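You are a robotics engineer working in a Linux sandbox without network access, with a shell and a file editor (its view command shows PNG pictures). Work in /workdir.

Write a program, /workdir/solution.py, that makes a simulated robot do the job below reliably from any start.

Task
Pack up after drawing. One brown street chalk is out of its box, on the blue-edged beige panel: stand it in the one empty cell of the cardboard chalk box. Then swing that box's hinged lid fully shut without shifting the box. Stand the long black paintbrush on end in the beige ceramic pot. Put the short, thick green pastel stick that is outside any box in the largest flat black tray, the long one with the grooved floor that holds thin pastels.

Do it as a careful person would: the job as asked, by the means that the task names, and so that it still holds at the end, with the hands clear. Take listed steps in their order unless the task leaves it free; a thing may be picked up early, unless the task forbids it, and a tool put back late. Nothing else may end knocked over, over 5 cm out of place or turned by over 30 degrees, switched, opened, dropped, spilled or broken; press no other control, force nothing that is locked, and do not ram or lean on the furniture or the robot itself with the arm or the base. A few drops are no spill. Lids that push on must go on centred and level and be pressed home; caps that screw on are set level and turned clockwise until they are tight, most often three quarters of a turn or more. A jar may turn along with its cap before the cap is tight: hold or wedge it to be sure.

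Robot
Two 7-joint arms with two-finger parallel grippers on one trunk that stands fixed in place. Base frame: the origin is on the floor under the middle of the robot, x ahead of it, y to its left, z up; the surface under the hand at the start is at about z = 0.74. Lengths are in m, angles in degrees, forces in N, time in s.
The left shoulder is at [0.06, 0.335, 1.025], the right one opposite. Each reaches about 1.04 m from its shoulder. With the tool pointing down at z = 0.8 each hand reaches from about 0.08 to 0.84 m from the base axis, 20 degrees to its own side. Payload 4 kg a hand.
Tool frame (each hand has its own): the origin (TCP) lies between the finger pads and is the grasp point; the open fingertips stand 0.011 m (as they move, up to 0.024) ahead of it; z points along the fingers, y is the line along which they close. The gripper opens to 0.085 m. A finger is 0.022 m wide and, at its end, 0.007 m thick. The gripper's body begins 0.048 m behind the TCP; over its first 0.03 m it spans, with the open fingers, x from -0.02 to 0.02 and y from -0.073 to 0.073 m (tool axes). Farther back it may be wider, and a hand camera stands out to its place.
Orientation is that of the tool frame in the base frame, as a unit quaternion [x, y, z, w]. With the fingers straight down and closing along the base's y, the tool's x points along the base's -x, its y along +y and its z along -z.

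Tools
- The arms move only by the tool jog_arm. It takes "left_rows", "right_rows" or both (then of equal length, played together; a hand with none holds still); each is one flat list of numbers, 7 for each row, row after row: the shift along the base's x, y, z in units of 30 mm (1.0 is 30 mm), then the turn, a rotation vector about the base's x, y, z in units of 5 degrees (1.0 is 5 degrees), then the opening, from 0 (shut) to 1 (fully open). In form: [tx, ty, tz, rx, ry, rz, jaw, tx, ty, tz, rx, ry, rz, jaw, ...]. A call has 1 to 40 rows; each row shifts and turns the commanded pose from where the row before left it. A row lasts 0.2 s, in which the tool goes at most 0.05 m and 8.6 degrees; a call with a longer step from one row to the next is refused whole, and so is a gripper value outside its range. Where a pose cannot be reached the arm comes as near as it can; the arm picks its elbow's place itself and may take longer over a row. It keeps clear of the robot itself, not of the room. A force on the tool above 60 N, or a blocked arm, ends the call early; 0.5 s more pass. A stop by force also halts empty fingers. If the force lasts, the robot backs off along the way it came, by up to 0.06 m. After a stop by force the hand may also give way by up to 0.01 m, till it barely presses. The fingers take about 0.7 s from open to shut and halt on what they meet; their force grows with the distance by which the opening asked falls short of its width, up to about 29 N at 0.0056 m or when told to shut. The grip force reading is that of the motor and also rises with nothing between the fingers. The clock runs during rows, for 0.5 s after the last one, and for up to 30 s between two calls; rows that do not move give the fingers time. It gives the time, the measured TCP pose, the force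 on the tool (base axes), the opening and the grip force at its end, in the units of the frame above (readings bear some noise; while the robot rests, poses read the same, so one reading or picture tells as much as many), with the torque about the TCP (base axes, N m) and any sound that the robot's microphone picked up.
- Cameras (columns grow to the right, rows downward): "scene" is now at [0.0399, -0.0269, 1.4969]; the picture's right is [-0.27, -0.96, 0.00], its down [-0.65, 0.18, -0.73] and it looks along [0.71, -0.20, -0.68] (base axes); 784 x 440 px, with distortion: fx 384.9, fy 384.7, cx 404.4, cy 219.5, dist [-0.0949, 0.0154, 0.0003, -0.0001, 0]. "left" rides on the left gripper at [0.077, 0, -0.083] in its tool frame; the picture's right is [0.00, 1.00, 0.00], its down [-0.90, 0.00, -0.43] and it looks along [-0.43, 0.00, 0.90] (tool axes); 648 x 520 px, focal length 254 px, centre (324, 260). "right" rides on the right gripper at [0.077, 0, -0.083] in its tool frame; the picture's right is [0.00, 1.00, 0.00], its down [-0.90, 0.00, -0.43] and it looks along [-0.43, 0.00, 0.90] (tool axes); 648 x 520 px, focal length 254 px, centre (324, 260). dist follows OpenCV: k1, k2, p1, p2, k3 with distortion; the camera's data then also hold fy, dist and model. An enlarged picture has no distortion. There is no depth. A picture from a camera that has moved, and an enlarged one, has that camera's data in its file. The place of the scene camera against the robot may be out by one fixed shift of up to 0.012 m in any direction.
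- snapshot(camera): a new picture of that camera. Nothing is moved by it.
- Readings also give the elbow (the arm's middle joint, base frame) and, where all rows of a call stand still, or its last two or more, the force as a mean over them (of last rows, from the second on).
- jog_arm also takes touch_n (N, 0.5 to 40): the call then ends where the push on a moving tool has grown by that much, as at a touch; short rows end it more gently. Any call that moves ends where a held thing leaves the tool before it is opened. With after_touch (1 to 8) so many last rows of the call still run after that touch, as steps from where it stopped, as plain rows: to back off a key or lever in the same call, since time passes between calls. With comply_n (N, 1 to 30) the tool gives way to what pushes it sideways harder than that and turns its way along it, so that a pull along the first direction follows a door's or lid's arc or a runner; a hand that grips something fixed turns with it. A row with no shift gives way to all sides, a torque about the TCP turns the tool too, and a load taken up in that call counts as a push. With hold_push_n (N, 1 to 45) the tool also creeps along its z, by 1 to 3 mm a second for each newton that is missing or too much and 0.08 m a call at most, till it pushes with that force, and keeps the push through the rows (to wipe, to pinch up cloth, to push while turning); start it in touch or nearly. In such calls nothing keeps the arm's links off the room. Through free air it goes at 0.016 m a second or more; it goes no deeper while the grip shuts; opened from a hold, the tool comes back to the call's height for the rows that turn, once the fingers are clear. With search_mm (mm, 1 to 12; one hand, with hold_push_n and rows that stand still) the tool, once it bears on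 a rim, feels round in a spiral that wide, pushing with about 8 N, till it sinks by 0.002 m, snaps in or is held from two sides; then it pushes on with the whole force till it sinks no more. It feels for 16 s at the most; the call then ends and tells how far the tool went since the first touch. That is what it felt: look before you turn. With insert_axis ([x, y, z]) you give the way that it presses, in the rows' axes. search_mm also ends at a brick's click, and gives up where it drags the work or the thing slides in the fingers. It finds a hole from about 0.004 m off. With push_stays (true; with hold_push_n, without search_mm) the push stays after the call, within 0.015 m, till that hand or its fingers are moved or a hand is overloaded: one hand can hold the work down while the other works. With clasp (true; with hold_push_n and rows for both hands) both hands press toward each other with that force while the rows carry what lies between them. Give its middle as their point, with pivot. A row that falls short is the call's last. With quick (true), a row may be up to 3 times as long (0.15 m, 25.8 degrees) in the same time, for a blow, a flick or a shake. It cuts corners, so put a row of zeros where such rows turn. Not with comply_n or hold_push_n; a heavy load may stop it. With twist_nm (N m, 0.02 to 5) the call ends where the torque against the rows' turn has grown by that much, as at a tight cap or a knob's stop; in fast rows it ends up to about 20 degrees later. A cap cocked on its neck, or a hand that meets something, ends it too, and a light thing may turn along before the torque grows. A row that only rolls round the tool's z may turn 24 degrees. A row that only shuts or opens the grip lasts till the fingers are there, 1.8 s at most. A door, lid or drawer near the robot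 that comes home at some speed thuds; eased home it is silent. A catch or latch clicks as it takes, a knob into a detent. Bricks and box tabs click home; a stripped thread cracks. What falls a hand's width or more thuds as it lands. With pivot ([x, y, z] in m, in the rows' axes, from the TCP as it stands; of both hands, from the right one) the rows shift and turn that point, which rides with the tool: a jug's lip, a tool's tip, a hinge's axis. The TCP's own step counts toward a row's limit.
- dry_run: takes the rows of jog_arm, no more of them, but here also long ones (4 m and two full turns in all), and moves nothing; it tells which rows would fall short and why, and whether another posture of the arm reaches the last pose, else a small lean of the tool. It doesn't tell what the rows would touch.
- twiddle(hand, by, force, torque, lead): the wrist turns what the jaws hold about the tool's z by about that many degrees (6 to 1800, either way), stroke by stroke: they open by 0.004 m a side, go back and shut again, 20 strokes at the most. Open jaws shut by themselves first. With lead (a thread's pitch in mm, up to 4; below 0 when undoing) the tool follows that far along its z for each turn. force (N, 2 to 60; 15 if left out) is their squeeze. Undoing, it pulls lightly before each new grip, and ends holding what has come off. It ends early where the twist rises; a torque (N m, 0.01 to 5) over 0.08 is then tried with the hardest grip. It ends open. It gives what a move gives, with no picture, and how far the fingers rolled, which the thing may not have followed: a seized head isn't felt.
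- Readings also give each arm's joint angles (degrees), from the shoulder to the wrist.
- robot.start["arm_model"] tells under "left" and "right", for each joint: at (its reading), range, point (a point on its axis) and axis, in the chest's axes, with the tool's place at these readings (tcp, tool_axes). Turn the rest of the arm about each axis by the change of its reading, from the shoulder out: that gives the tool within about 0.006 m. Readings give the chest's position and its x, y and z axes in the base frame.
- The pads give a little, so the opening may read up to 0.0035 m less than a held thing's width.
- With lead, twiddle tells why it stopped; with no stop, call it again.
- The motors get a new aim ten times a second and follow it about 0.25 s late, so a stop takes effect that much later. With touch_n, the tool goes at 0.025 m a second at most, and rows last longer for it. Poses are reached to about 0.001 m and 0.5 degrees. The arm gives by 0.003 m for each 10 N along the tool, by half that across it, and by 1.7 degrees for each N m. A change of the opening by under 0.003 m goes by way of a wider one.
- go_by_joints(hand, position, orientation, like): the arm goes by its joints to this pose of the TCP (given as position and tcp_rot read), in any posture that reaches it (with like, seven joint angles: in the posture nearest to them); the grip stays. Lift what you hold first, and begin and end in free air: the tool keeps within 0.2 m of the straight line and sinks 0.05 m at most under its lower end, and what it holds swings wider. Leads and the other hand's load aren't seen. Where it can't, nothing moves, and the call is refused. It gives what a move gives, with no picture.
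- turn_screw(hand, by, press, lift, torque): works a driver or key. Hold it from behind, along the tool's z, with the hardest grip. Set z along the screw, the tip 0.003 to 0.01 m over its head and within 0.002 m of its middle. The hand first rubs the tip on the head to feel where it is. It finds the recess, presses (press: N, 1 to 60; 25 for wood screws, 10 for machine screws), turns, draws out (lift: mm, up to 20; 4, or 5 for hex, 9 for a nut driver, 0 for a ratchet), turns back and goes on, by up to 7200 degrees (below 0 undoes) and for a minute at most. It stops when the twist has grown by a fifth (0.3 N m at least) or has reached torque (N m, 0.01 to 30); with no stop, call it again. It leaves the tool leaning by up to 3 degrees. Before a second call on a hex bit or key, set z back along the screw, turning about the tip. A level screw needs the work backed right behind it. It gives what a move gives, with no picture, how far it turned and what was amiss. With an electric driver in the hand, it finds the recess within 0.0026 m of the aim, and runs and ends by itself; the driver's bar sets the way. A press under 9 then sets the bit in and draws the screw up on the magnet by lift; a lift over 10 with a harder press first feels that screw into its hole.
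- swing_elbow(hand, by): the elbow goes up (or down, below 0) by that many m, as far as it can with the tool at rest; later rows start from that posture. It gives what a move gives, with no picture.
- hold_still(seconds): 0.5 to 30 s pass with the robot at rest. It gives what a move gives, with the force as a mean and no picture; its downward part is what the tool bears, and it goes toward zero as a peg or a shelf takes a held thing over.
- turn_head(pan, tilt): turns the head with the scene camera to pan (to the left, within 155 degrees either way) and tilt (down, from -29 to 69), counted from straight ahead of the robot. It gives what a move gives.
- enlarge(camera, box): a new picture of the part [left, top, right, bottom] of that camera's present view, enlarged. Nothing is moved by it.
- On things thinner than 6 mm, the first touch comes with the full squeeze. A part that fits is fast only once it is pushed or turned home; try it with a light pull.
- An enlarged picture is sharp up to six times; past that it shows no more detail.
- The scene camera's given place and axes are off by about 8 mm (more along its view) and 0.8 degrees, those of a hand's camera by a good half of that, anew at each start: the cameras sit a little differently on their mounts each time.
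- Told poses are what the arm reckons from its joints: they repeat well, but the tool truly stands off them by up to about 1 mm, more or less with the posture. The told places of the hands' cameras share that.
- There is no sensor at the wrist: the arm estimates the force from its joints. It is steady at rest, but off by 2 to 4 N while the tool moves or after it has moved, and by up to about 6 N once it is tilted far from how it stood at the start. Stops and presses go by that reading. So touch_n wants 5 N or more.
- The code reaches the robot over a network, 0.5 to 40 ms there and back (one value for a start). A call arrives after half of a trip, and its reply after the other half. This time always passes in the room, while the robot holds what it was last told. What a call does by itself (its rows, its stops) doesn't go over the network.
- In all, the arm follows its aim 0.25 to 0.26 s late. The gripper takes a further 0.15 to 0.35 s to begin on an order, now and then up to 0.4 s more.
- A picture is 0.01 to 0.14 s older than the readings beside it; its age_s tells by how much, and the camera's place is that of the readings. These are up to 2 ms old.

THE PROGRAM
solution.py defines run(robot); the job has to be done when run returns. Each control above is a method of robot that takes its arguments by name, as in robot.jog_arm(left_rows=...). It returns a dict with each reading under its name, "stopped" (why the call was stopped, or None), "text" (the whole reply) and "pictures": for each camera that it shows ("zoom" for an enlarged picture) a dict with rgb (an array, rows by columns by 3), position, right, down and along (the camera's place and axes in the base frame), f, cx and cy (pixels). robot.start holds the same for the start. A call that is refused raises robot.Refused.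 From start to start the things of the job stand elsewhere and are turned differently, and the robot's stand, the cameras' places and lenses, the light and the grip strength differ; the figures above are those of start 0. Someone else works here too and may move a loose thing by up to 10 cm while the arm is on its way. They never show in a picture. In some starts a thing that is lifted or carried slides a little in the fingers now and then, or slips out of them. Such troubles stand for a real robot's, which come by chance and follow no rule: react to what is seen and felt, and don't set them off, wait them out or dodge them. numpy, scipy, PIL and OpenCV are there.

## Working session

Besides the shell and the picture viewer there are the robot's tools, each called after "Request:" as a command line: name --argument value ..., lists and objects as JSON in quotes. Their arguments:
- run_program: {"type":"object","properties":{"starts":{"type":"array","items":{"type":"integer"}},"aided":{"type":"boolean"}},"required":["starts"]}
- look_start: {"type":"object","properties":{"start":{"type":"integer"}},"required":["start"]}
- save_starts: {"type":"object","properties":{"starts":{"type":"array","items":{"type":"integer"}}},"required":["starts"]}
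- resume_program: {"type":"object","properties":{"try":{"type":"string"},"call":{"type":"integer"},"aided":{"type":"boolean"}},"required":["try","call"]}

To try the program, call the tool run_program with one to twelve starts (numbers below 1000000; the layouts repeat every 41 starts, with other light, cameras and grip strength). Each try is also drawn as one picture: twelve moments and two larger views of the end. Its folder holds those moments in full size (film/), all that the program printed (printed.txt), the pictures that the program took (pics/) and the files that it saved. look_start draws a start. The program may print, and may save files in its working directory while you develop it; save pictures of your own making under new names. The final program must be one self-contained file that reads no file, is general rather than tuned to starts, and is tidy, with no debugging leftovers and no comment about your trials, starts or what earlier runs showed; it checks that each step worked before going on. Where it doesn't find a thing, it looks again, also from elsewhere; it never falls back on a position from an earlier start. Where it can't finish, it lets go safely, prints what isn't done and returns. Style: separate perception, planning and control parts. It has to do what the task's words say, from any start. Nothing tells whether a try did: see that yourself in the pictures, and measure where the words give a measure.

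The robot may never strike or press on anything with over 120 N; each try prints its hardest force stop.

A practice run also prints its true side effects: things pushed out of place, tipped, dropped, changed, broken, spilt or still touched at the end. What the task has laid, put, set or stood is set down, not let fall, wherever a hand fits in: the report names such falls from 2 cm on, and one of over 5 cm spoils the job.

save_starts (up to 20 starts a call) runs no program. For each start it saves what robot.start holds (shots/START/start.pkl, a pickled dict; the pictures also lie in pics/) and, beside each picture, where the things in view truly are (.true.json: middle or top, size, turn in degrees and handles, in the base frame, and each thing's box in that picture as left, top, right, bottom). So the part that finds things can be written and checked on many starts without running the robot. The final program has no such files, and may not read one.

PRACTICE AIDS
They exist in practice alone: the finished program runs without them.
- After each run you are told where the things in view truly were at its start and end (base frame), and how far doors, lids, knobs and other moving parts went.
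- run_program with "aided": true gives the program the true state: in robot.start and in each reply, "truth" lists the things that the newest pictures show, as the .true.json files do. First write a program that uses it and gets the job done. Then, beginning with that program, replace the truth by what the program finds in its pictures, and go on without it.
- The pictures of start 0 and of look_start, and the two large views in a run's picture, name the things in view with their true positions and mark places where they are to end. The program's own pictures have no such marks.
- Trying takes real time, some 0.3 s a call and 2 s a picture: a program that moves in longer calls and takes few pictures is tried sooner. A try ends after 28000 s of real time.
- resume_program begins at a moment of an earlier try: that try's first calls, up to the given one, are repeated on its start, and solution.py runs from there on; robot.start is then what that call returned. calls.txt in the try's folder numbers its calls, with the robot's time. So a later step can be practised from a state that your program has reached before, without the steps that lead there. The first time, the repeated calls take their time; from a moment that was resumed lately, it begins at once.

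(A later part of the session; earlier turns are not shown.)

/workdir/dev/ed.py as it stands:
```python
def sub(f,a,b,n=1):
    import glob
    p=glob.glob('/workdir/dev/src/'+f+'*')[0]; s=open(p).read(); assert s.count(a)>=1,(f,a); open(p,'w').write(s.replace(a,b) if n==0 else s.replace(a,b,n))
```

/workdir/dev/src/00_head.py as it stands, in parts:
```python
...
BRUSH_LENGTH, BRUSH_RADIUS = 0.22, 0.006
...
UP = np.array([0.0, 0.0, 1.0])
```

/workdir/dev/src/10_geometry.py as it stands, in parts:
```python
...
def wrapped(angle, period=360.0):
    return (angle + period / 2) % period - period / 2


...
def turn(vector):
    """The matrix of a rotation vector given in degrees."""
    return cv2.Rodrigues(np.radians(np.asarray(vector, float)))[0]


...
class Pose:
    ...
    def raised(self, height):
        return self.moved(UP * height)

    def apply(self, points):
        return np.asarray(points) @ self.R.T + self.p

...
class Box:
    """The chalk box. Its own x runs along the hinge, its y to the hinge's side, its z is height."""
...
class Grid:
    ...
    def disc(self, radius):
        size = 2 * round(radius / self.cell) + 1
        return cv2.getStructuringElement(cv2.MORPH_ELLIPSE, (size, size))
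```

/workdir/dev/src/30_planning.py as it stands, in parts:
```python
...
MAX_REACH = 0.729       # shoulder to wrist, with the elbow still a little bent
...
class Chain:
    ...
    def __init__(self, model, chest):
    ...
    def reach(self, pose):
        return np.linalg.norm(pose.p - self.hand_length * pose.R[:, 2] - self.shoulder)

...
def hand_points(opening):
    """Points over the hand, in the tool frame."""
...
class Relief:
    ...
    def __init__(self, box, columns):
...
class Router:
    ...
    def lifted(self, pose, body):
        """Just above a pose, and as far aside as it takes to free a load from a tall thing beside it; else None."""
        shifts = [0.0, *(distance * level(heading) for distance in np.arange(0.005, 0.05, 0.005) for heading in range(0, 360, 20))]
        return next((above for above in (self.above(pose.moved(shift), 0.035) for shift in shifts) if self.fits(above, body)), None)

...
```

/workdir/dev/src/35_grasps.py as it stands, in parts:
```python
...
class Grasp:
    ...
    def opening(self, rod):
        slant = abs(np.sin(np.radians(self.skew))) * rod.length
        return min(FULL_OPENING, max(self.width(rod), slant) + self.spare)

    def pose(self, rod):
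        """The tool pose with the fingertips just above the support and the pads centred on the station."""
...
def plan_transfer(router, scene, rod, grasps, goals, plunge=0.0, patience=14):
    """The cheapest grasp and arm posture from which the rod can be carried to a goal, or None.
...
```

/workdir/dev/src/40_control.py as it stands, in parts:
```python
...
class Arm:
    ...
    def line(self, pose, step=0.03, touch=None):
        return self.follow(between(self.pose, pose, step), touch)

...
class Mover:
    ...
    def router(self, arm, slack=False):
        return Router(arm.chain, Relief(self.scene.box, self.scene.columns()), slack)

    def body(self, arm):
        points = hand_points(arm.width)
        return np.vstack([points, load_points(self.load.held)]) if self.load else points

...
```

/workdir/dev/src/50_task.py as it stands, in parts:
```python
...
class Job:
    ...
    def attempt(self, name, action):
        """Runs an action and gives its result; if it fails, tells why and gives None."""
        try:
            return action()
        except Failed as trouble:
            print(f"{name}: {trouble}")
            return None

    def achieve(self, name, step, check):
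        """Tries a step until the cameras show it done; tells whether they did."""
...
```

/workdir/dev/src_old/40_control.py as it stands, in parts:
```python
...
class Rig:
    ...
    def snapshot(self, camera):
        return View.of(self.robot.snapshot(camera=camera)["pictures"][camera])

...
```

```bash
cd /workdir/dev; cat src/23_rods.py src/24_desk.py; cat build.py spy.py s.sh movetest.py; ls /workdir/runs
```

```text
# ======================================================================================
# Perception: things that lie flat
# ======================================================================================

def peaks(score, grid, spacing, least):
    """The (row, column) of the score's highest peaks above `least`, best first and `spacing` apart."""
    score = score.astype(np.float32)
    while score.max() > least:
        row, column = np.unravel_index(score.argmax(), score.shape)
        yield row, column
        cv2.circle(score, (int(column), int(row)), round(spacing / grid.cell), float(least), -1)


def match_stencil(layers, grid, headings):
    """How well a stencil fits at each cell of the grid, and at which of the headings.

    Each layer is a flat image with its strips (weight, start, end, inner, outer): a strip runs from start to end
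    along the stencil, from inner to outer on both sides of it, and adds the image's mean there times its weight.
    The layers' scores are multiplied, so all of them have to fit.
    """
    reach = max(np.hypot(max(-start, end), outer) for _, strips in layers for _, start, end, _, outer in strips)
    ticks = np.arange(-int(reach / grid.cell) - 1, int(reach / grid.cell) + 2) * grid.cell

    def within(values, low, high):
        return np.clip(np.minimum(values - low, high - values) / grid.cell + 0.5, 0, 1)

    best, best_heading = np.full(grid.shape, -np.inf), np.zeros(grid.shape)
    for heading in headings:
        cos, sin, _ = level(heading)
        along, across = cos * ticks + sin * ticks[:, None], abs(cos * ticks[:, None] - sin * ticks)
        score = 1.0
        for image, strips in layers:
            shapes = [(weight, within(along, start, end) * within(across, inner or -1.0, outer))
                      for weight, start, end, inner, outer in strips]
            kernel = sum(weight * shape / shape.sum() for weight, shape in shapes).astype(np.float32)
            score = score * np.maximum(cv2.filter2D(image.astype(np.float32), -1, kernel, borderType=cv2.BORDER_CONSTANT), 0)
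        best_heading[score > best] = heading
        best = np.maximum(best, score)
    return best, best_heading


def patch_layers(body, clear, length, width, gap):
    """A stencil for a patch of `body` that has `clear` beside it and beyond its ends."""
    end, side, border = length / 2, width / 2, gap + 0.007
    return [(body, [(1.0, -end, end, 0, side)]),
            (clear, [(1.0, -end, end, side + gap, side + border)]),
            (clear, [(0.5, end + gap, end + border, 0, side), (0.5, -end - border, -end - gap, 0, side)])]


def chalk_layers(view, grid, floor):
    tones = view.tones(view.flat(grid, floor + CHALK_RADIUS))
    brown = chalk_brown(*tones)
    return patch_layers(brown, ~brown * (0.6 + 0.4 * plain_ground(*tones)), CHALK_LENGTH, 2 * CHALK_RADIUS, 0.003)


def stick_layers(view, grid, floor):
    """Where the stick's outline at its top overlaps that at its foot, there is its footprint."""
    green = np.logical_and(*(view.painted(grid, floor + share * STICK_RADIUS, pastel_green) for share in (0.2, 1.8)))
    return patch_layers(green, ~green, STICK_LENGTH, 2 * STICK_RADIUS, 0.001)


def brush_layers(view, grid, floor):
    """The handle is a thin dark line on plain ground, with tan bristles a little beyond its thick end."""
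    colours = view.flat(grid, floor + BRUSH_RADIUS - 0.001)
    light, red, blue = view.tones(colours)
    ground = view.tones(cv2.morphologyEx(colours, cv2.MORPH_CLOSE, grid.disc(0.011)))
    tan = np.clip((red - blue) / 0.6, 0, 1)
    dark = np.clip((ground[0] - light) / 0.5, 0, 1) * plain_ground(*ground) * (1 - tan)
    return [(dark, [(1.0, -0.108, -0.03, 0, 0.002), (-1.0, -0.108, -0.03, 0.009, 0.015), (-0.3, -0.125, -0.11, 0, 0.002)]),
            (dark, [(1.0, -0.03, 0.05, 0, 0.004), (-1.0, -0.03, 0.05, 0.012, 0.018)]),
            (tan, [(1.0, 0.081, 0.106, 0, 0.002), (-0.4, 0.081, 0.106, 0.006, 0.01), (-0.6, 0.055, 0.079, 0, 0.002)])]


@dataclass
class Kind:
    """A kind of rod, and how it looks when it lies flat."""
    name: str
    length: float
    radius: float
    layers: object
    least_score: float

    @property
    def heading_step(self):
        return min(np.degrees(0.012 / self.length), 10)

    def lying(self, place, heading, floor):
        return Rod(np.r_[place[:2], floor + self.radius], level(heading), self.length, self.radius)


CHALK = Kind("chalk", CHALK_LENGTH, CHALK_RADIUS, chalk_layers, 0.4)
BRUSH = Kind("brush", BRUSH_LENGTH, BRUSH_RADIUS, brush_layers, 0.2)
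STICK = Kind("stick", STICK_LENGTH, STICK_RADIUS, stick_layers, 0.4)


def lying_candidates(view, kind, grid, floor, allowed=True):
    """Rough guesses at a rod of this kind that lies on allowed cells of the grid, the likeliest first."""
    score, headings = match_stencil(kind.layers(view, grid, floor)[:2], grid, np.arange(0, 180, kind.heading_step))
    return [kind.lying(grid.point(column, row, floor), headings[row, column], floor)
            for row, column in itertools.islice(peaks(score * allowed, grid, kind.length / 2, kind.least_score / 2), 4)]


def measure_lying(view, kind, guess):
    """The rod near a rough guess, or None if the picture shows no such thing there."""
    floor = guess.foot_z
    grid = Grid.around(guess.centre, 0.8 * kind.length + 0.02, 0.0004 + kind.length / 300)
    headings = heading_of(guess.axis) + np.linspace(-1, 1, 11) * kind.heading_step
    score, headings = match_stencil(kind.layers(view, grid, floor), grid, np.r_[headings, headings + 180] if kind is BRUSH else headings)
    for row, column in peaks(score, grid, kind.length, kind.least_score):
        return kind.lying(grid.point(column, row, floor), headings[row, column], floor)
    return None


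def measure_held_brush(view, tool, held):
    """The brush in the tool's frame, turned between the pads as its tapered end shows; None if that isn't seen.

    The right turn has upright edges along both sides of the handle, and none near its line past the end.
    """
    millimetre = 0.001 / view.pixel_size(tool.apply(held.at(BRUSH_FOOT)))
    sharp, soft = (cv2.GaussianBlur(np.sqrt(view.rgb + np.float32(8)), (0, 0), blur * millimetre) for blur in (0.3, 1.2))
    across, down = ((np.gradient(sharp - soft, axis=axis) ** 2).mean(2) * millimetre ** 2 for axis in (1, 0))
    upright = across / (across + 2 * down + 0.2 ** 2)
    nearby = cv2.blur(upright, (round(7 * millimetre), 1))
    pivot = held.at(-held.centre[0] / held.axis[0])
    turns = [turn([0, pitch, yaw]) for pitch in np.arange(-30, 30, 0.4) for yaw in np.arange(-2, 2, 0.1)]
    palm_row = view.project(tool.apply(PALM_EDGE))[1]

    def mean_along(image, start, end, side):
        stations = np.arange(start, end, 0.002)
        line = held.at(BRUSH_FOOT + stations) + np.outer(side * (0.0011 + 0.037 * stations), [0, 1, 0])
        pixels = view.project(tool.apply((line - pivot) @ np.transpose(turns, (0, 2, 1)) + pivot))
        return np.where(pixels[..., 1] < palm_row, sample_pixels(image, pixels), 0.25).mean(1)

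    ending = mean_along(nearby, 0, 0.016, 0) - mean_along(nearby, -0.016, -0.001, 0)
    sides = (mean_along(upright, 0, 0.06, 1) + mean_along(upright, 0, 0.06, -1)) / 2
    R = turns[(ending + sides).argmax()]
    return held.carried(Pose(pivot - R @ pivot, R)) if (ending + sides).max() > 1.0 else None


def measure_chalk(view, guess):
    """Fits the lying chalk's silhouette from close by; its size in the picture tells what it lies on."""
    seen, share = fit_chalk([view], guess, [0.01] * 3 + [0.01, 0.01, 6], (0.005, 0.003, 0.002, 0.0012, 0.001))
    if share < 0.5:
        return None
    return CHALK.lying(seen.centre, heading_of(seen.axis), min((DESK_Z, PANEL_Z), key=lambda z: abs(seen.foot_z - z)))


# ======================================================================================
# Perception: the desk and what stands on it
# ======================================================================================

DESK_GRID = Grid.over(*WORK_AREA, 0.002)


def largest_blob(mask):
    labels, count = ndimage.label(mask)
    return labels == 1 + np.bincount(labels.ravel(), minlength=2)[1:].argmax()


def convex_cover(mask):
    cover = np.zeros(mask.shape, np.uint8)
    if mask.any():
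        cv2.fillConvexPoly(cover, cv2.convexHull(cv2.findNonZero(mask.astype(np.uint8))), 1)
    return cover > 0


def room_in(mask, grid):
    """How far each cell of a mask is from the nearest cell outside it."""
    return ndimage.distance_transform_edt(np.pad(mask, 1))[1:-1, 1:-1] * grid.cell


def share_around(mask, grid, reach):
    return cv2.GaussianBlur(mask.astype(np.float32), (0, 0), reach / grid.cell)


def bare_desk(view):
    """The cells of the desk grid where the wood is seen."""
    wood = cv2.medianBlur(view.painted(DESK_GRID, DESK_Z, desk_wood).astype(np.uint8), 5) > 0
    return wood & convex_cover(largest_blob(wood))


def open_ground(view):
    """The cells of the desk grid round which most of what is seen is the bare desk or the panel."""
    plain = view.painted(DESK_GRID, DESK_Z, plain_ground) & convex_cover(bare_desk(view))
    return share_around(plain, DESK_GRID, 0.02) > 0.4


def floor_under(view, point):
    """The desk's height if there is wood round the point, else the panel's."""
    return DESK_Z if view.painted(Grid.around(point, 0.045, 0.002), DESK_Z, desk_wood).mean() > 0.4 else PANEL_Z


def beside_box(view, box, grid, z):
    """The cells of the grid that the box and its lid don't hide."""
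    corners = box.corners(0.004)
    lid = box.lid_point(np.array([-0.52, 0.52]) * BOX_WIDTH, LID_LENGTH, box.lid_angle)
    outline = view.project(np.vstack([corners, corners - UP * (BOX_RIM_Z - DESK_Z), lid]))
    free = np.ones(view.rgb.shape[:2], np.uint8)
    cv2.fillConvexPoly(free, cv2.convexHull(np.rint(np.clip(outline, -3000, 3000)).astype(np.int32)), 0)
    return view.sample(grid.points(z), free) > 0


def find_pot(view, grid):
    """The middle of the pot's rim: two rings, one in the other, round a beige inside. None if it isn't seen."""
    colours = view.flat(grid, POT_RIM_Z)
    field = edge_field(colours)
    disc = grid.disc(POT_BORE - 0.004).astype(np.float32)
    beige = cv2.filter2D(pot_beige(*view.tones(colours)).astype(np.float32), -1, disc / disc.sum())
    rings = (ring_response(field, POT_RADIUS / grid.cell) + ring_response(field, POT_BORE / grid.cell)) / 2
    return best_place(rings * np.minimum(2 * beige, 1), grid, POT_RIM_Z, 0.48)


def best_place(score, grid, z, least):
    return next((grid.point(column, row, z) for row, column in peaks(score, grid, grid.cell, least)), None)


def black_in_pot(view, pot):
    """The share of the pot's mouth that something black covers."""
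    grid = Grid.around(pot, POT_BORE, 0.0005)
    mouth = np.linalg.norm(grid.points(pot[2]) - pot, axis=-1) < POT_BORE - 0.005
    return float(cv2.medianBlur(view.painted(grid, POT_RIM_Z, brush_black).astype(np.uint8), 5)[mouth].mean())


def find_bowl(view):
    """The middle of the water bowl's rim, or None."""
    rings = ring_response(edge_field(view.flat(DESK_GRID, BOWL_RIM_Z)), BOWL_RADIUS / DESK_GRID.cell)
    return best_place(rings, DESK_GRID, BOWL_RIM_Z, 0.58)


def find_sharpener(view):
    """The middle of the sharpener, or None. Where its outlines at its foot and at its top overlap, there it stands."""
    masks = [cv2.morphologyEx(view.painted(DESK_GRID, z, sharpener_teal).astype(np.uint8), cv2.MORPH_OPEN, DESK_GRID.disc(0.002))
             for z in (DESK_Z + 0.01, SHARPENER_TOP_Z - 0.007)]
    footprint = np.logical_and(*(convex_cover(largest_blob(mask)) for mask in masks))
    if footprint.sum() * DESK_GRID.cell ** 2 < 0.025 ** 2:
        return None
    return DESK_GRID.points(SHARPENER_TOP_Z)[footprint].mean(0)


def tray_candidates(view):
    """Places that are mostly black with some vivid colour among it, the likeliest first."""
    black, coloured = (share_around(view.painted(DESK_GRID, TRAY_FLOOR_Z, paint), DESK_GRID, 0.035) for paint in (tray_black, vivid))
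    return [DESK_GRID.point(column, row, TRAY_FLOOR_Z)
            for row, column in peaks(black * np.minimum(coloured / 0.05, 1), DESK_GRID, 0.15, 0.45)]


@dataclass
class TraySpot:
    """An empty part of the tray's grooved floor."""
    middle: np.ndarray
    room: float
    groove_heading: float


def find_tray_spot(view, near):
    """The roomiest place near a point where a black floor shows close parallel grooves with nothing in them."""
    grid = Grid.around(near, 0.14, 0.001)
    light, red, blue = view.tones(view.flat(grid, TRAY_FLOOR_Z))
    black = cv2.medianBlur(tray_black(light, red, blue).astype(np.uint8), 5) > 0
    fine = cv2.GaussianBlur(light, (0, 0), 0.0007 / grid.cell) - cv2.GaussianBlur(light, (0, 0), 0.003 / grid.cell)
    field = (np.gradient(fine, axis=1) + 1j * np.gradient(fine, axis=0)) ** 2
    field *= black / (abs(field) + 1e-4)
    grain = np.angle(field.sum())
    parallel = share_around(np.real(field * np.exp(-1j * grain)), grid, 0.004)
    room = room_in(black & (parallel > 0.5), grid)
    row, column = np.unravel_index(share_around(room, grid, 0.005).argmax(), grid.shape)
    return TraySpot(grid.point(column, row, TRAY_FLOOR_Z), room[row, column], np.degrees(grain) / 2 + 90)


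import glob,sys
def build(extra=()):
    parts=[open(f).read() for f in sorted(glob.glob('/workdir/dev/src/*.py'))]+[open(f).read() for f in extra]
    return ''.join(parts)
if __name__=='__main__':
    open('/workdir/solution.py','w').write(build(sys.argv[1:]).rstrip('\n')+'\n')
else:
    exec(compile(build(),'sol','exec'),globals())


# ---- development logging ----
import pickle, time, functools, traceback
np.set_printoptions(suppress=True, precision=4, linewidth=220)
class Spy:
    def __init__(s, robot):
        s._r=robot; s.n=0; s.calls=0; s.T={}; s.now={}; s.sh=None; s.tag='start'; s.state=robot.start; s.f=open('log.txt','w'); s.depth=0; s.last={}
        s.note(robot.start,'all')
    def __getattr__(s,name):
        f=getattr(s._r,name)
        if name in('start','Refused'): return f
        def g(**kw):
            s.calls+=1; r=f(**kw)
            if name in('snapshot','enlarge'): s.note(r,kw['camera'])
            else:
                s.state=r
                if r['stopped']: s.log('STOP',r['stopped'][:110])
                if 'thud' in r['text'] or 'click' in r['text']: s.log('SOUND',[l for l in r['text'].split('\n') if 'thud' in l or 'click' in l])
            return r
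        return g
    def log(s,*a): print(f"[{s.state['t']:.0f} c{s.calls} p{s.n}]",' '*s.depth,*a,file=s.f,flush=True)
    def note(s,r,cam):
        T=r.get('truth',[]); now={}
        for t in T:
            if s.sh is None and t['name']=='chalk box lid': s.sh=(np.array(t['pivot'])-[0.691,0.0865,0.816])*[1,1,0]
        for t in T:
            n=t['name']; c=np.array(t.get('centre',t.get('top'))); sh=np.zeros(3) if s.sh is None else s.sh
            if n=='street chalk' and t['tilt']>80 and c[2]<0.783 and np.linalg.norm((c-sh)[:2]-[0.641,0.178])>0.012 and np.linalg.norm((c-sh)[:2]-[0.65,0.127])<0.09: continue
            if n=='soft half stick' and min(np.linalg.norm((c-sh)[:2]-q) for q in([0.686,-0.233],[0.791,0.033]))<0.012: continue
            now.setdefault(n,t)
        s.T.update(now); s.now=now
        for n,t in now.items():
            v=(t.get('centre',t.get('top')),t.get('yaw'),t.get('tilt'),t.get('now'))
            if v!=s.last.get(n):
                s.last[n]=v; extra=''
                for side in('left','right'):
                    P=Pose(np.array(s.state[side+'_position']),Rotation.from_quat(s.state[side+'_tcp_rot']).as_matrix())
                    if np.linalg.norm(P.p-v[0])<0.08: extra=f"tool{(P.inverse().apply(v[0])*1000).round(1)} dip{angle_between(P.R[:,2],UP)-90:.1f} w{s.state[side+'_width']}"
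                s.log('TRUE',n,*[x for x in v if x is not None],extra)
        for k,p in r['pictures'].items():
            p=dict(p); p['png']=cv2.imencode('.png',p.pop('rgb')[...,::-1],[cv2.IMWRITE_PNG_COMPRESSION,1])[1]
            name=f"{s.n:02d}_{s.tag}_{cam if cam!='all' else k}{'Z' if k=='zoom' else ''}"; s.n+=1
            c=CAMS.get(cam)
            pickle.dump(dict(pic=p,now=now,T=dict(s.T),sh=s.sh,fix=c and (c.fix.p,c.fix.R),desk=c and c.desk,state={k:v for k,v in s.state.items() if k not in('pictures','truth','text')}),open(name+'.pkl','wb'))
CAMS={}
def brief(x):
    if isinstance(x,Rod) and x.length>0.2 and abs(x.centre[2])<0.2: return f"Held({x.centre} pitch{np.degrees(np.arcsin(-x.axis[2])):.1f} yaw{np.degrees(x.axis[1]):.1f})"
    if isinstance(x,Rod): return f"Rod({x.centre} h{heading_of(x.axis):.1f} t{x.tilt:.1f})"
    if isinstance(x,Box): return f"Box({x.pose.p[:2]} h{heading_of(x.back):.2f} lid{x.lid_angle} {x.empty_cell})"
    if isinstance(x,Transfer): g=x.grasp; return f"Grasp({g.skew},{g.dip},{g.camera_up},{g.station:.3f}) j{x.entry_joints.round()} goal{x.goal.p}"
    if isinstance(x,View): return 'V'
    if isinstance(x,Pose): return f"P{x.p}"
    if isinstance(x,Arm): return x.side
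    if isinstance(x,(tuple,list)): return '('+', '.join(map(brief,x[:6]))+')'
    if isinstance(x,(float,np.floating)): return f"{x:.3f}"
    return str(x)
def run(robot):
    spy=Spy(robot); G=globals()
    def wrap(f,name,tag):
        def g(*a,**k):
            old=spy.tag
            if tag: spy.tag=name
            spy.depth+=1; t0=time.process_time()
            try: r=f(*a,**k)
            except Failed as e: spy.log(name,'FAILED',e); raise
            finally: spy.depth-=1; spy.tag=old
            dt=time.process_time()-t0
            spy.log(name,'->',brief(r),f'cpu{dt:.0f}' if dt>3 else ''); return r
        return g
    for n in 'seek_box seek_pot pot_near seek_rod seek_tray_spot'.split(): G[n]=wrap(G[n],n,True)
    for n in 'fit_box fit_chalk fit_camera_to_fingers measure_lying measure_lid empty_cells black_in_pot measure_held_brush plan_transfer find_tray_spot'.split(): G[n]=wrap(G[n],n,False)
    for c,ns in((Eyes,'survey calibrate inspect_box chalk_at_box box_is_full lid_is_shut measure_pot brush_at_pot brush_is_in_pot stick_is_in_tray'),(Job,'look_at_rod straddle insert_chalk stand_chalk shut_lid stand_brush put_stick'),(Mover,'pick_up lower set_down')):
        for n in ns.split(): setattr(c,n,wrap(getattr(c,n),n,True))
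    follow=Arm.follow
    def fol(self,poses,touch=None):
        poses=list(poses); r=follow(self,poses,touch)
        if touch: spy.log('guarded',r,'miss',((self.pose.p-poses[-1].p)*1000).round(1),'at',self.pose.p,'w',self.width)
        return r
    Arm.follow=fol
    job=Job(spy); CAMS.update({c.name:c for c in(job.eyes.head,*job.eyes.hands.values())})
    try: job.run()
    except Exception: traceback.print_exc(); print(traceback.format_exc()[-1200:])
    spy.log('END',{k:v for k,v in vars(job.scene).items() if k not in('clutter','box')})
    print('robot time',spy.state['t'],'calls',spy.calls,'pictures',spy.n)
#!/bin/bash
# summary of runs
for d in "$@"; do echo "== $d"; grep -E "${P:-TRUE (bristle|pencil pot|soft half)|FAILED|measure_held|STOP.*(left the|leaves|slip)|plan_transfer -> G}" $d/log.txt | grep -v "^\[0 " | sed 's/  */ /g; s/ j\[.*//' | cut -c1-150; done
import sys; sys.path.insert(0,'/workdir/dev')
from plantest import *
what=sys.argv[1]; seed=int(sys.argv[2]); N=int(sys.argv[3]); tight=float(sys.argv[4]); rng=np.random.default_rng(seed); tot=0
def gap(sc,r,sh):
    P=r.at(np.linspace(-.5,.5,23)*r.length); g={}
    g['bowl']=np.linalg.norm((P-sc.bowl)[:,:2],axis=1).min()-0.053
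    g['pot']=np.linalg.norm((P-sc.pot)[:,:2],axis=1).min()-0.0365
    def rect(c,yaw,hx,hy):
        l=(P-c)@turn(UP*yaw); return np.hypot(np.maximum(abs(l[:,0])-hx,0),np.maximum(abs(l[:,1])-hy,0)).min()
    g['box']=rect(sc.box.pose.p,-135,.075,.058); g['sharp']=rect(sc.sharpener,-135,.055,.04); g['paddle']=rect(np.array([.659,-.037,0])+sh,-132,.09,.015)+0.03*(1 if 0 else 0)
    if min(g.values())<r.radius: return None
    del g['paddle']; k=min(g,key=g.get); return k,g[k]-r.radius
n=0
while n<N:
    s=int(rng.integers(30)); L,R,sc,rods,st=world(s); r=rods[what]; sh=sc.bowl-[0.799,-0.156,0.8]
    for _ in range(3):
        q=replace(r,centre=r.centre+rng.uniform(0.04,0.1)*level(rng.uniform(0,360)),axis=level(heading_of(r.axis)+rng.uniform(-15,15))); g=gap(sc,q,sh)
        if g is None: continue
        tot+=1
        if g[1]>tight: continue
        n+=1; ah=heading_of(sc.pot-R.shoulder)
        if what=='chalk': o=fetch(L,R,sc,q,standing_grasps,lambda g,r:[(chalk_over_cell(sc.box,g.held(r),0.04),0)],0.09)
        else:
            sc.box.lid_angle=0
            if what=='brush': o=fetch(R,L,sc,q,brush_grasps,lambda g,r:brush_over_pot(sc.pot,g.held(r),ah),0.11)
            else:
                sc.brush_top=sc.pot+0.05*level(ah); rests=tray_rests(sc.tray_spot); o=fetch(R,L,sc,q,fetching_grasps,lambda g,r:lay_down_poses(g,r,rests))
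        print(s,q.centre[:2].round(3),round(heading_of(q.axis)),g[0],round(g[1]*1000),o,flush=True)
print('of',tot)
003_start0
004_start0
005_start0
006_start0
007_start0
008_start0
009_start0
010_start0
011_start0
012_start0
013_start1
013_start2
013_start3
013_start4
013_start5
013_start6
014_start1
015_start12
016_start12
016_start2
017_start12
018_start1
018_start15
018_start2
018_start3
018_start7
018_start8
019_start7
020_start8
021_start10
021_start11
021_start13
021_start14
021_start7
021_start9
```

```bash
cd /workdir/dev; cat plantest.py; python3 - <<'E'
from ed import sub
sub('30','''    def __init__(self, box, columns):
        self.grid''','''    def __init__(self, box, columns):
        self.grid''')
sub('30','''        self.near, self.wide, self.far = (cv2.dilate(height, self.grid.disc(margin)) for margin in (0.007, 0.02, 0.06))

    def clearance(self, points, heights=None):
        heights = self.near if heights is None else heights
        return''','''        self.tight, self.near, self.wide, self.far = (cv2.dilate(height, self.grid.disc(margin))
                                                      for margin in (0.004, 0.008, 0.02, 0.06))

    def clearance(self, points, heights):
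        return''')
sub('30','''        return self.chain.reach(pose) <= MAX_REACH and self.relief.clearance(pose.apply(body)) > -0.001
''','''        heights = self.relief.tight if self.slack else self.relief.near
        return self.chain.reach(pose) <= MAX_REACH and self.relief.clearance(pose.apply(body), heights) > -0.001
''')
sub('30','''Plans are made without slack. They are carried out with it, as the arm never quite takes the planned posture.''',
'''Plans are made without slack where that can be done. They are carried out with it, as the arm never quite
    takes the planned posture.''')
sub('25','BOWL_RIM_Z + 0.005','BOWL_RIM_Z + 0.002')
sub('35','for station in np.arange(-0.09, 0.1, 0.015)]','for station in (-0.1, *np.arange(-0.09, 0.1, 0.015), 0.1)]')
sub('50','''        for carrier in sorted(self.rig.arms, key=lambda other: other is not arm):
            transfer = plan_transfer(self.mover.router(carrier), self.scene''','''        for slack, carrier in itertools.product((False, True), sorted(self.rig.arms, key=lambda other: other is not arm)):
            transfer = plan_transfer(self.mover.router(carrier, slack), self.scene''')
sub('50','''        router, body = self.mover.router(arm), hand_points(grasp.opening(rod))
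        self.ready_camera''','''        router, body = self.mover.router(arm, slack=True), hand_points(grasp.opening(rod))
        self.ready_camera''')
sub('40','''        arm.line(self.router(arm).lifted(arm.pose, self.body(arm)) or arm.pose.raised(0.035), 0.012)
''','''        lifts = (self.router(arm, slack).lifted(arm.pose, self.body(arm)) for slack in (False, True))
        arm.line(next(filter(None, lifts), arm.pose.raised(0.035)), 0.012)
''')
E
grep -n "clearance(" src/*.py
```

```text
import sys,time; sys.path.insert(0,'/workdir/dev')
from pt import *
def world(s):
    d=shot(s); T=d['T']; sh=d['sh']; st=d['state']
    chest=Pose(np.array(st['chest position']),np.array(st['chest axes']).T)
    L,R=(Chain(st['arm_model'][h],chest) for h in('left','right'))
    sc=Scene(box=Box(Pose(np.array([0.6505,0.1275,0])+sh,turn(UP*-135)),101,(1,0)),pot=np.r_[T['pencil pot']['centre'][:2],POT_RIM_Z],bowl=np.array([0.799,-0.156,0.8])+sh,sharpener=np.array([0.601,-0.297,0.86])+sh,
      tray_spot=TraySpot(np.array([0.824,-0.425,0.752])+sh,0.034,135))
    global CL
    try: CL
    except NameError:
        d4,v4=reg(files('013_start4/03_sur*')[0]); CL=~bare_desk(v4)
        for n in('brush','stick'):
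            r=trod(d4,n); P=DESK_GRID.points(r.centre[2]); al=np.clip((P-r.centre)@r.axis,-r.length/2,r.length/2); CL&=np.linalg.norm(P-r.at(al),axis=-1)>0.03
    sc.clutter=ndimage.shift(CL,(sh[1]/0.002,sh[0]/0.002),order=0,cval=True)
    rods={n:trod(d,n) for n in('chalk','brush','stick')}
    return L,R,sc,rods,st
def swingcheck(ch,a,b):
    fr=[ch.frames(j) for j in np.linspace(a,b,15)]; H=hand_points(0.05)
    a,b=max(abs(f[1][3,1]) for f in fr),min(f[0].apply(H)[:,2].min() for f in fr); return "" if a<0.5 and b>0.96 else f"SWING {a:.2f} {b:.2f}"
def desc(t,ch): 
    if t is None: return 'NONE'
    return f"({t.grasp.skew},{t.grasp.dip},{int(t.grasp.camera_up)},{t.grasp.station:.3f},{t.grasp.spare}) h{heading_of(t.goal.R[:,2]):.0f} d{angle_between(t.goal.R[:,2],UP)-90:.0f} r{ch.reach(t.goal):.3f} {swingcheck(ch,ch.postures(parking_pose(ch))[0],t.entry_joints)}"
def fetch(ch,other,sc,rod,grasps,goals,pl=0):
    rt=Router(ch,Relief(sc.box,sc.columns())); t0=time.time()
    t=plan_transfer(rt,sc,rod,grasps(rod),goals,pl); out=desc(t,ch)
    if t is None:
        rests=desk_rests(sc,rt,rod,min(grasps(rod),key=lambda g:g.cost))
        for c in(ch,other):
            t=plan_transfer(Router(c,rt.relief),sc,rod,fetching_grasps(rod),lambda g,r:lay_down_poses(g,r,rests))
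            if t: break
        out=('relay' if c is ch else 'RELAY-OTHER')+desc(t,c)
        if t:
            r2=t.grasp.held(rod).carried(t.goal); r2=replace(r2,axis=level(heading_of(r2.axis))); out+=f" {r2.centre[:2].round(2)} then "+desc(plan_transfer(rt,sc,r2,grasps(r2),goals,pl),ch)
    return out+f' {time.time()-t0:.0f}s'
if __name__=='__main__':
  mv=float(sys.argv[1]); what=sys.argv[2]
  for s in map(int,sys.argv[3:]):
    L,R,sc,rods,st=world(s); rng=np.random.default_rng(s)
    for r in rods.values():
        if mv: r.centre=r.centre+mv*rng.uniform(0.4,1)*level(rng.uniform(0,360))
    o=[]
    if 'c' in what: o.append(f"chalk{rods['chalk'].centre[:2].round(2)} "+fetch(L,R,sc,rods['chalk'],standing_grasps,lambda g,r:[(chalk_over_cell(sc.box,g.held(r),0.04),0)],0.09))
    sc.box.lid_angle=0; ah=heading_of(sc.pot-R.shoulder)
    if 'b' in what: o.append('brush '+fetch(R,L,sc,rods['brush'],brush_grasps,lambda g,r:brush_over_pot(sc.pot,g.held(r),ah),0.11))
    sc.brush_top=sc.pot+0.05*level(ah); rests=tray_rests(sc.tray_spot)
    if 's' in what: o.append('stick '+fetch(R,L,sc,rods['stick'],fetching_grasps,lambda g,r:lay_down_poses(g,r,rests)))
    print(s,' | '.join(o),flush=True)
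src/30_planning.py:169:    def clearance(self, points, heights):
src/30_planning.py:180:        return self.clearance(links, self.far) > 0.065 and joints_at[3][2] > DESK_Z + 0.22
src/30_planning.py:195:        return self.chain.reach(pose) <= MAX_REACH and self.relief.clearance(pose.apply(body), heights) > -0.001
```

```bash
cd /workdir/dev; cat exp2.py; sed -i 's/        for c in(ch,other):/        for sl,c in itertools.product((False,True),(ch,other)):/; s/Router(c,rt.relief)/Router(c,rt.relief,sl)/; s/+desc(t,c)$/+("SLACK" if sl else "")+desc(t,c)/' plantest.py; grep -n "" ../runs/021_start10/log.txt | sed -n '60,175p' | cut -c1-170 | grep -E "TRUE|FAILED|stand_brush|shut_lid|pick_up|set_down|put_stick"
```

```text
import pickle
def run(robot):
    rig=Rig(robot); arm=rig.right; arm.jaw=0.0; n=[0]
    def keep(r,tag):
        for k,p in r['pictures'].items():
            p=dict(p); p['png']=cv2.imencode('.png',p.pop('rgb')[...,::-1])[1]
            T={t['name']:t for t in r.get('truth',[])}
            pickle.dump(dict(pic=p,T=T,now=T,state={k:v for k,v in rig.readings.items() if k not in('pictures','truth','text')}),open(f'{n[0]:02d}_{tag}.pkl','wb')); n[0]+=1
    start=arm.pose; back=-level(heading_of(start.R[:,2]))
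    for d in (0,0.05,0.10):
        arm.line(start.moved(d*back))
        keep(robot.snapshot(camera='right'),f'w{d}')
        keep(robot.enlarge(camera='right',box=[224,320,424,480]),f'z{d}')
60:[117 c56 p19]    TRUE street chalk [0.641, 0.178, 0.892] -97.0 90 tool[10.1 -0.4 35. ] dip55.2 w0.0252
66:[120 c60 p21]    TRUE street chalk [0.641, 0.178, 0.859] -22.0 89 tool[10.  -0.5 35.1] dip56.0 w0.0252
77:[147 c72 p23]   TRUE street chalk [0.641, 0.179, 0.778] -81.0 90 
88:[180 c79 p25]  shut_lid -> None 
89:[192 c83 p25]   TRUE street chalk [0.641, 0.179, 0.778] -85.0 90 
90:[192 c83 p25]   TRUE chalk box lid [0.649, 0.129, 0.816] -0.0 
100:[205 c93 p32]    TRUE sanding paddle [0.659, -0.037, 0.743] -132.0 0 
101:[205 c93 p32]    TRUE electric pencil sharpener [0.601, -0.297, 0.801] -135.0 0 
102:[205 c93 p32]    TRUE shavings tray [0.592, -0.288, 0.765] -135.0 0 
103:[205 c93 p32]    TRUE water bowl [0.799, -0.155, 0.771] -135.0 0 
106:[214 c98 p33]     TRUE square pastel [1.093, -0.195, 0.757] -44.0 0 
107:[214 c98 p33]     TRUE hard pastel [0.883, -0.372, 0.751] -45.0 0 
119:[240 c113 p38]   pick_up -> None 
120:[252 c117 p38]    TRUE bristle brush [0.995, -0.135, 0.969] 10.0 82 tool[-17.8   0.5  25.2] dip22.1 w0.0124
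121:[252 c117 p38]    TRUE blunt pastel pencil [1.07, 0.012, 0.749] -135.0 0 
125:[256 c121 p40]    TRUE bristle brush [0.994, -0.135, 0.968] 10.0 80 tool[-17.2   0.7  24.9] dip24.4 w0.0124
129:[262 c125 p42]    TRUE bristle brush [0.887, -0.157, 0.968] 10.0 80 tool[-17.6   0.4  25.8] dip24.4 w0.0124
131:[262 c126 p43]     TRUE bristle brush [0.887, -0.157, 0.969] 10.0 80 tool[-16.7   0.4  25.4] dip24.4 w0.0124
134:[262 c126 p44]   stand_brush FAILED there is no clear way for the right hand
139:[281 c133 p44]  set_down -> Rod([ 0.6784 -0.0993  0.7449] h-131.6 t2.8) 
140:[293 c136 p44]   TRUE bristle brush [0.675, -0.104, 0.746] -132.0 0 
155:[330 c157 p54]    TRUE bristle brush [0.755, -0.092, 0.746] -125.0 18 
157:[330 c157 p55]    look_at_rod FAILED the brush is no longer where it was seen
158:[330 c157 p55]   stand_brush FAILED the brush is no longer where it was seen
173:[362 c172 p64]   stand_brush FAILED neither hand can take the brush where it lies
```

```bash
cd /workdir/dev; (timeout 550 python3 movetest.py brush 1 22 0.02 > /tmp/mb1.txt 2>&1 &) ; timeout 550 python3 movetest.py brush 2 22 0.02 > /tmp/mb2.txt 2>&1; sleep 5; cat /tmp/mb1.txt /tmp/mb2.txt | cut -c1-150
```

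```text
7 [ 0.771 -0.076] -131 bowl 15 relay(180,60,1,-0.100,0.013) h43 d60 r0.465  [ 0.52 -0.09] then (180,70,0,0.025,0.026) h6 d28 r0.664  5s
26 [ 0.651 -0.204] -121 sharp 8 relay(0,90,0,0.015,0.026) h163 d90 r0.527  [ 0.58 -0.21] then (180,70,0,0.017,0.026) h-2 d28 r0.647  5s
13 [ 0.7   -0.214] -127 sharp 8 relay(0,70,1,0.060,0.026) h-109 d70 r0.520  [ 0.49 -0.12] then (180,70,0,0.025,0.026) h2 d28 r0.613  3s
20 [ 0.689 -0.096] -125 sharp 16 relay(0,90,0,0.015,0.026) h-116 d90 r0.542  [ 0.52 -0.03] then (180,70,0,0.017,0.026) h8 d28 r0.629  4s
14 [ 0.705 -0.216] -145 bowl 4 relay(180,80,1,0.030,0.026) h-17 d80 r0.465  [ 0.58 -0.21] then (180,70,0,0.025,0.026) h2 d28 r0.673  4s
16 [ 0.617 -0.167] -123 sharp 11 relay(0,70,0,0.000,0.026) h-137 d70 r0.625  [ 0.52 -0.09] then (180,70,0,0.025,0.026) h8 d28 r0.655  3s
10 [ 0.711 -0.144] -129 sharp 15 relay(0,80,1,0.060,0.013) h-137 d80 r0.523  [ 0.52 -0.09] then (180,70,0,0.025,0.026) h12 d28 r0.677  3s
0 [ 0.742 -0.139] -113 bowl 1 relaySLACK(0,80,0,0.100,0.013) h-137 d80 r0.485  [ 0.52 -0.09] then (180,70,0,0.025,0.026) h8 d28 r0.632  7s
1 [ 0.774 -0.085] -143 bowl 12 relaySLACK(180,60,1,-0.100,0.013) h43 d60 r0.464  [ 0.52 -0.09] then (180,70,0,0.025,0.026) h13 d28 r0.683  4s
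2 [ 0.737 -0.127] -146 bowl 1 relay(0,80,0,0.090,0.026) h170 d80 r0.524  [ 0.58 -0.15] then (180,70,0,0.017,0.026) h8 d28 r0.644  4s
10 [ 0.752 -0.115] -133 bowl 3 relay(0,90,0,0.100,0.026) h-137 d90 r0.431  [ 0.52 -0.09] then (180,70,0,0.025,0.026) h12 d28 r0.677  2s
8 [ 0.739 -0.109] -142 bowl 15 relay(180,80,1,0.075,0.026) h43 d80 r0.400  [ 0.52 -0.09] then (180,70,0,0.025,0.026) h7 d28 r0.644  3s
12 [ 0.685 -0.158] 32 bowl 1 relay(180,80,0,-0.030,0.026) h170 d80 r0.578  [ 0.58 -0.15] then NONE 2s
5 [ 0.722 -0.124] -142 bowl 13 relay(0,90,0,0.060,0.026) h-137 d90 r0.468  [ 0.52 -0.09] then (180,70,0,0.025,0.026) h5 d28 r0.690  4s
27 [ 0.765 -0.088] -142 bowl 15 relay(180,70,1,0.100,0.013) h-10 d70 r0.388  [ 0.58 -0.15] then (180,70,0,0.025,0.026) h10 d28 r0.662  3s
24 [ 0.61  -0.165] 125 sharp 19 (180,70,0,0.017,0.026) h13 d28 r0.660  2s
21 [ 0.509 -0.161] 114 sharp 12 (180,70,0,0.025,0.026) h8 d28 r0.656  4s
16 [ 0.701 -0.144] -138 sharp 8 relay(0,80,1,0.045,0.026) h-137 d80 r0.532  [ 0.52 -0.09] then (180,70,0,0.025,0.026) h8 d28 r0.655  3s
13 [ 0.615 -0.24 ] -118 sharp 1 relay(0,70,0,0.000,0.026) h-109 d70 r0.567  [ 0.49 -0.12] then (180,70,0,0.025,0.026) h2 d28 r0.613  4s
13 [ 0.72  -0.243] -120 bowl 1 relay(0,70,0,0.060,0.013) h163 d70 r0.582  [ 0.58 -0.21] then (180,70,0,0.025,0.026) h2 d28 r0.613  6s
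8 [ 0.766 -0.1  ] -133 bowl 3 RELAY-OTHERSLACKNONE 5s
3 [ 0.746 -0.178] -126 sharp 17 relay(0,80,0,0.075,0.026) h-141 d80 r0.518  [ 0.55 -0.12] then (180,70,0,0.025,0.026) h13 d28 r0.668  3s
3 [ 0.679 -0.172] -122 sharp 14 relay(0,90,0,0.000,0.026) h-141 d90 r0.535  [ 0.55 -0.12] then (180,70,0,0.025,0.026) h13 d28 r0.668  3s
of 99
25 [ 0.702 -0.152] -144 bowl 1 relay(0,90,0,0.030,0.026) h170 d90 r0.529  [ 0.58 -0.15] then (180,70,0,0.017,0.026) h10 d28 r0.634  7s
25 [ 0.669 -0.174] -141 sharp 1 relay(0,80,1,0.000,0.026) h-137 d80 r0.579  [ 0.52 -0.09] then (180,70,0,0.025,0.026) h10 d28 r0.636  5s
7 [ 0.639 -0.189] -135 sharp 4 relay(0,80,1,-0.015,0.026) h-137 d80 r0.594  [ 0.52 -0.09] then (180,70,0,0.025,0.026) h6 d28 r0.664  6s
14 [ 0.731 -0.212] -129 bowl 4 relay(0,70,0,0.090,0.013) h163 d70 r0.554  [ 0.58 -0.21] then (180,70,0,0.025,0.026) h2 d28 r0.673  5s
25 [ 0.733 -0.139] -122 bowl 6 relaySLACK(0,90,0,0.075,0.026) h-137 d90 r0.452  [ 0.52 -0.09] then (180,70,0,0.025,0.026) h10 d28 r0.636  6s
25 [ 0.741 -0.109] -129 bowl 15 relay(0,90,0,0.100,0.026) h-137 d90 r0.429  [ 0.52 -0.09] then (180,70,0,0.025,0.026) h10 d28 r0.636  3s
3 [ 0.735 -0.17 ] -144 bowl 18 relay(0,90,0,0.045,0.026) h-141 d90 r0.492  [ 0.55 -0.12] then (180,70,0,0.025,0.026) h13 d28 r0.668  3s
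22 [ 0.744 -0.126] -124 bowl 3 relaySLACK(0,90,0,0.090,0.026) h-137 d90 r0.439  [ 0.52 -0.09] then (180,70,0,0.025,0.026) h5 d28 r0.654  4s
16 [ 0.659 -0.149] -130 sharp 9 relay(0,80,0,0.030,0.026) h-137 d80 r0.547  [ 0.52 -0.09] then (180,70,0,0.025,0.026) h8 d28 r0.655  5s
16 [ 0.766 -0.092] -138 bowl 10 relaySLACK(180,70,1,-0.090,0.026) h43 d70 r0.501  [ 0.52 -0.09] then (180,70,0,0.025,0.026) h8 d28 r0.655  7s
28 [ 0.708 -0.189] -148 bowl 11 relay(0,90,0,0.015,0.026) h166 d90 r0.563  [ 0.61 -0.18] then (180,70,0,0.025,0.026) h4 d28 r0.632  5s
29 [ 0.75  -0.096] -143 bowl 18 relay(180,80,1,0.090,0.026) h43 d80 r0.385  [ 0.52 -0.09] then (180,70,0,0.025,0.026) h6 d28 r0.644  3s
17 [ 0.739 -0.135] -125 bowl 2 relaySLACK(0,80,0,0.090,0.013) h-137 d80 r0.494  [ 0.52 -0.09] then (180,70,0,0.025,0.026) h9 d28 r0.639  7s
12 [ 0.723 -0.134] 52 bowl 15 relay(180,80,0,-0.090,0.026) h-137 d80 r0.493  [ 0.52 -0.09] then (180,76,0,0.025,0.026) h5 d22 r0.625  5s
12 [ 0.712 -0.135] 45 bowl 18 relay(0,90,1,-0.060,0.026) h43 d90 r0.467  [ 0.52 -0.09] then (180,76,0,0.025,0.026) h5 d22 r0.625  3s
16 [ 0.667 -0.154] -140 sharp 16 relay(180,80,1,0.000,0.026) h-10 d80 r0.502  [ 0.58 -0.15] then (180,70,0,0.025,0.026) h8 d28 r0.655  4s
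16 [ 0.678 -0.144] -146 bowl 19 relay(0,90,0,0.030,0.026) h170 d90 r0.525  [ 0.58 -0.15] then (180,70,0,0.025,0.026) h8 d28 r0.655  3s
27 [ 0.694 -0.148] -129 sharp 1 relay(0,80,1,0.045,0.026) h-137 d80 r0.536  [ 0.52 -0.09] then (180,70,0,0.025,0.026) h10 d28 r0.662  5s
27 [ 0.624 -0.018] -127 box 4 (180,70,0,0.025,0.013) h-5 d28 r0.675  2s
6 [ 0.621 -0.023] -128 box 8 (180,70,0,0.025,0.013) h6 d28 r0.687  3s
6 [ 0.728 -0.119] -128 bowl 19 relay(0,80,0,0.100,0.026) h-137 d80 r0.483  [ 0.52 -0.09] then (180,70,0,0.025,0.026) h6 d28 r0.687  3s
24 [ 0.569 -0.149] 135 sharp 20 (180,70,0,0.025,0.026) h13 d28 r0.662  2s
of 44
```

```bash
cd /workdir/dev; python3 - <<'E'
from ed import sub
sub('35','''                yield down, cost + abs(roll) / 100 * (1 + abs(wrapped(grasp.skew, 90)) / 3)
''','''                reversed_brush = flip and rod.length == BRUSH_LENGTH
                yield down, cost + abs(roll) / 100 * (1 + abs(wrapped(grasp.skew, 90)) / 3) + 3 * reversed_brush
''')
E
cat > res_brush.py <<'E'

_run=run
def run(robot):
    robot.hold_still(seconds=0.5)
    rs=[robot.snapshot(camera=c) for c in('scene','left','right')]
    robot.start['pictures']={k:v for r in rs for k,v in r['pictures'].items()}
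    def part(self):
        self.scene.box=Box(Pose(np.array([0.6505,0.1275,0])+SH,turn(UP*-135)),0,(1,0))
        self.attempt("look round", self.look_round)
        self.achieve("stand the brush in the pot", self.stand_brush, self.eyes.brush_is_in_pot)
    Job.run=part
    _run(robot)
SH=np.zeros(3)
E
python3 build.py spy.py res_brush.py; sed -n 150,175p ../runs/021_start10/log.txt | cut -c1-160; sed -n 160,172p ../runs/021_start10/calls.txt | cut -c1-120
```

```text
[310 c148 p53]    pot_near -> [ 0.98  -0.137  0.835] 
[310 c148 p53]   measure_pot -> None 
[310 c148 p53]   plan_transfer -> Grasp(180,76,False,0.017) j[ 33.  41.  42.  53. 143. -84.  50.] goal[ 0.9777 -0.1377  0.9868] 
[326 c154 p54]    measure_lying -> Rod([ 0.6725 -0.1049  0.746 ] h-131.9 t0.0) 
[326 c154 p54]   look_at_rod -> Rod([ 0.6725 -0.1049  0.746 ] h-131.9 t0.0) 
[330 c157 p54]    TRUE bristle brush [0.755, -0.092, 0.746] -125.0 18 
[330 c157 p55]    measure_lying -> None 
[330 c157 p55]    look_at_rod FAILED the brush is no longer where it was seen
[330 c157 p55]   stand_brush FAILED the brush is no longer where it was seen
[345 c160 p56]  survey -> None 
[345 c161 p57]   black_in_pot -> 0.000 
[345 c161 p57]  brush_is_in_pot -> False 
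[345 c163 p59]    pot_near -> [ 0.981 -0.137  0.835] 
[345 c163 p59]   seek_pot -> [ 0.981 -0.137  0.835] 
[345 c165 p61]    measure_lying -> None 
[345 c166 p62]    measure_lying -> Rod([ 0.7552 -0.0918  0.746 ] h-121.9 t0.0) 
[345 c166 p62]   seek_rod -> Rod([ 0.7552 -0.0918  0.746 ] h-121.9 t0.0) cpu6
[362 c171 p63]    pot_near -> [ 0.981 -0.137  0.835] 
[362 c172 p64]    pot_near -> [ 0.981 -0.137  0.835] 
[362 c172 p64]   measure_pot -> None 
[362 c172 p64]   plan_transfer -> None 
[362 c172 p64]   plan_transfer -> None cpu3
[362 c172 p64]   plan_transfer -> None 
[362 c172 p64]   stand_brush FAILED neither hand can take the brush where it lies
[371 c175 p65]  survey -> None 
[371 c176 p66]   black_in_pot -> 0.000 
160 345.4 s snapshot
161 346.5 s enlarge
162 346.6 s snapshot
163 347.0 s enlarge
164 347.2 s snapshot
165 350.8 s enlarge
166 352.1 s enlarge
167 355.6 s jog_arm
168 359.3 s go_by_joints
169 360.6 s jog_arm
170 361.6 s hold_still
171 361.7 s enlarge
172 361.8 s enlarge
```

Request:
resume_program --try "021_start10" --call 160 --aided true

```text
start 10: the program ran to its end; ended at 525 s after 109 calls; force stops 0; side effects: none; picture: runs/022_start10/film.png
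truly, at the start (base frame, m): street chalk middle [0.969, 0.212, 0.761], turned -135.0 degrees; empty cell of the chalk box top [0.641, 0.178, 0.743], turned -135.0 degrees; chalk box lid middle [0.7, 0.078, 0.875], turned to 101.0 degrees (shut 0.0, open 112.0); bristle brush middle [0.679, -0.099, 0.746], turned -132.0 degrees; pencil pot middle [0.979, -0.137, 0.788], turned -174.0 degrees; soft half stick middle [0.52, -0.073, 0.747], turned -129.0 degrees; slotted pastel tray top [0.938, -0.541, 0.752], turned -135.0 degrees; street chalk middle [0.579, 0.116, 0.778], turned -149.0 degrees; street chalk middle [0.6, 0.137, 0.778], turned -149.0 degrees; street chalk middle [0.599, 0.096, 0.778], turned -149.0 degrees; street chalk middle [0.621, 0.157, 0.778], turned -149.0 degrees; street chalk middle [0.62, 0.117, 0.778], turned -149.0 degrees; street chalk middle [0.641, 0.137, 0.778], turned -149.0 degrees; street chalk middle [0.619, 0.076, 0.778], turned -149.0 degrees; street chalk middle [0.64, 0.097, 0.779], turned -149.0 degrees; street chalk middle [0.661, 0.158, 0.778], turned -149.0 degrees
truly, at the end (base frame, m): chalk box lid middle [0.649, 0.129, 0.816], turned to -0.0 degrees (shut 0.0, open 112.0); bristle brush middle [0.755, -0.09, 0.746], turned -123.0 degrees; pencil pot middle [0.979, -0.137, 0.788], turned -174.0 degrees; soft half stick middle [0.52, -0.073, 0.747], turned -129.0 degrees; slotted pastel tray top [0.938, -0.541, 0.752], turned -135.0 degrees
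truly, parts that move: chalk box lid turns from 0 (shut) to 112 (open) degrees: 101 at the start, -0 to 101 on the way, -0 at the end; fixative spray trigger turns from 0 (shut) to 20 (open) degrees: -0 at the start, -0 to -0 on the way, -0 at the end
stand the brush in the pot: the brush is no longer where it was seen
stand the brush in the pot: the brush is no longer where it was seen
stand the brush in the pot: the brush is no longer where it was seen
stand the brush in the pot: the brush is no longer where it was seen
Not done: stand the brush in the pot
robot time 524.4 calls 105 pictures 50
```

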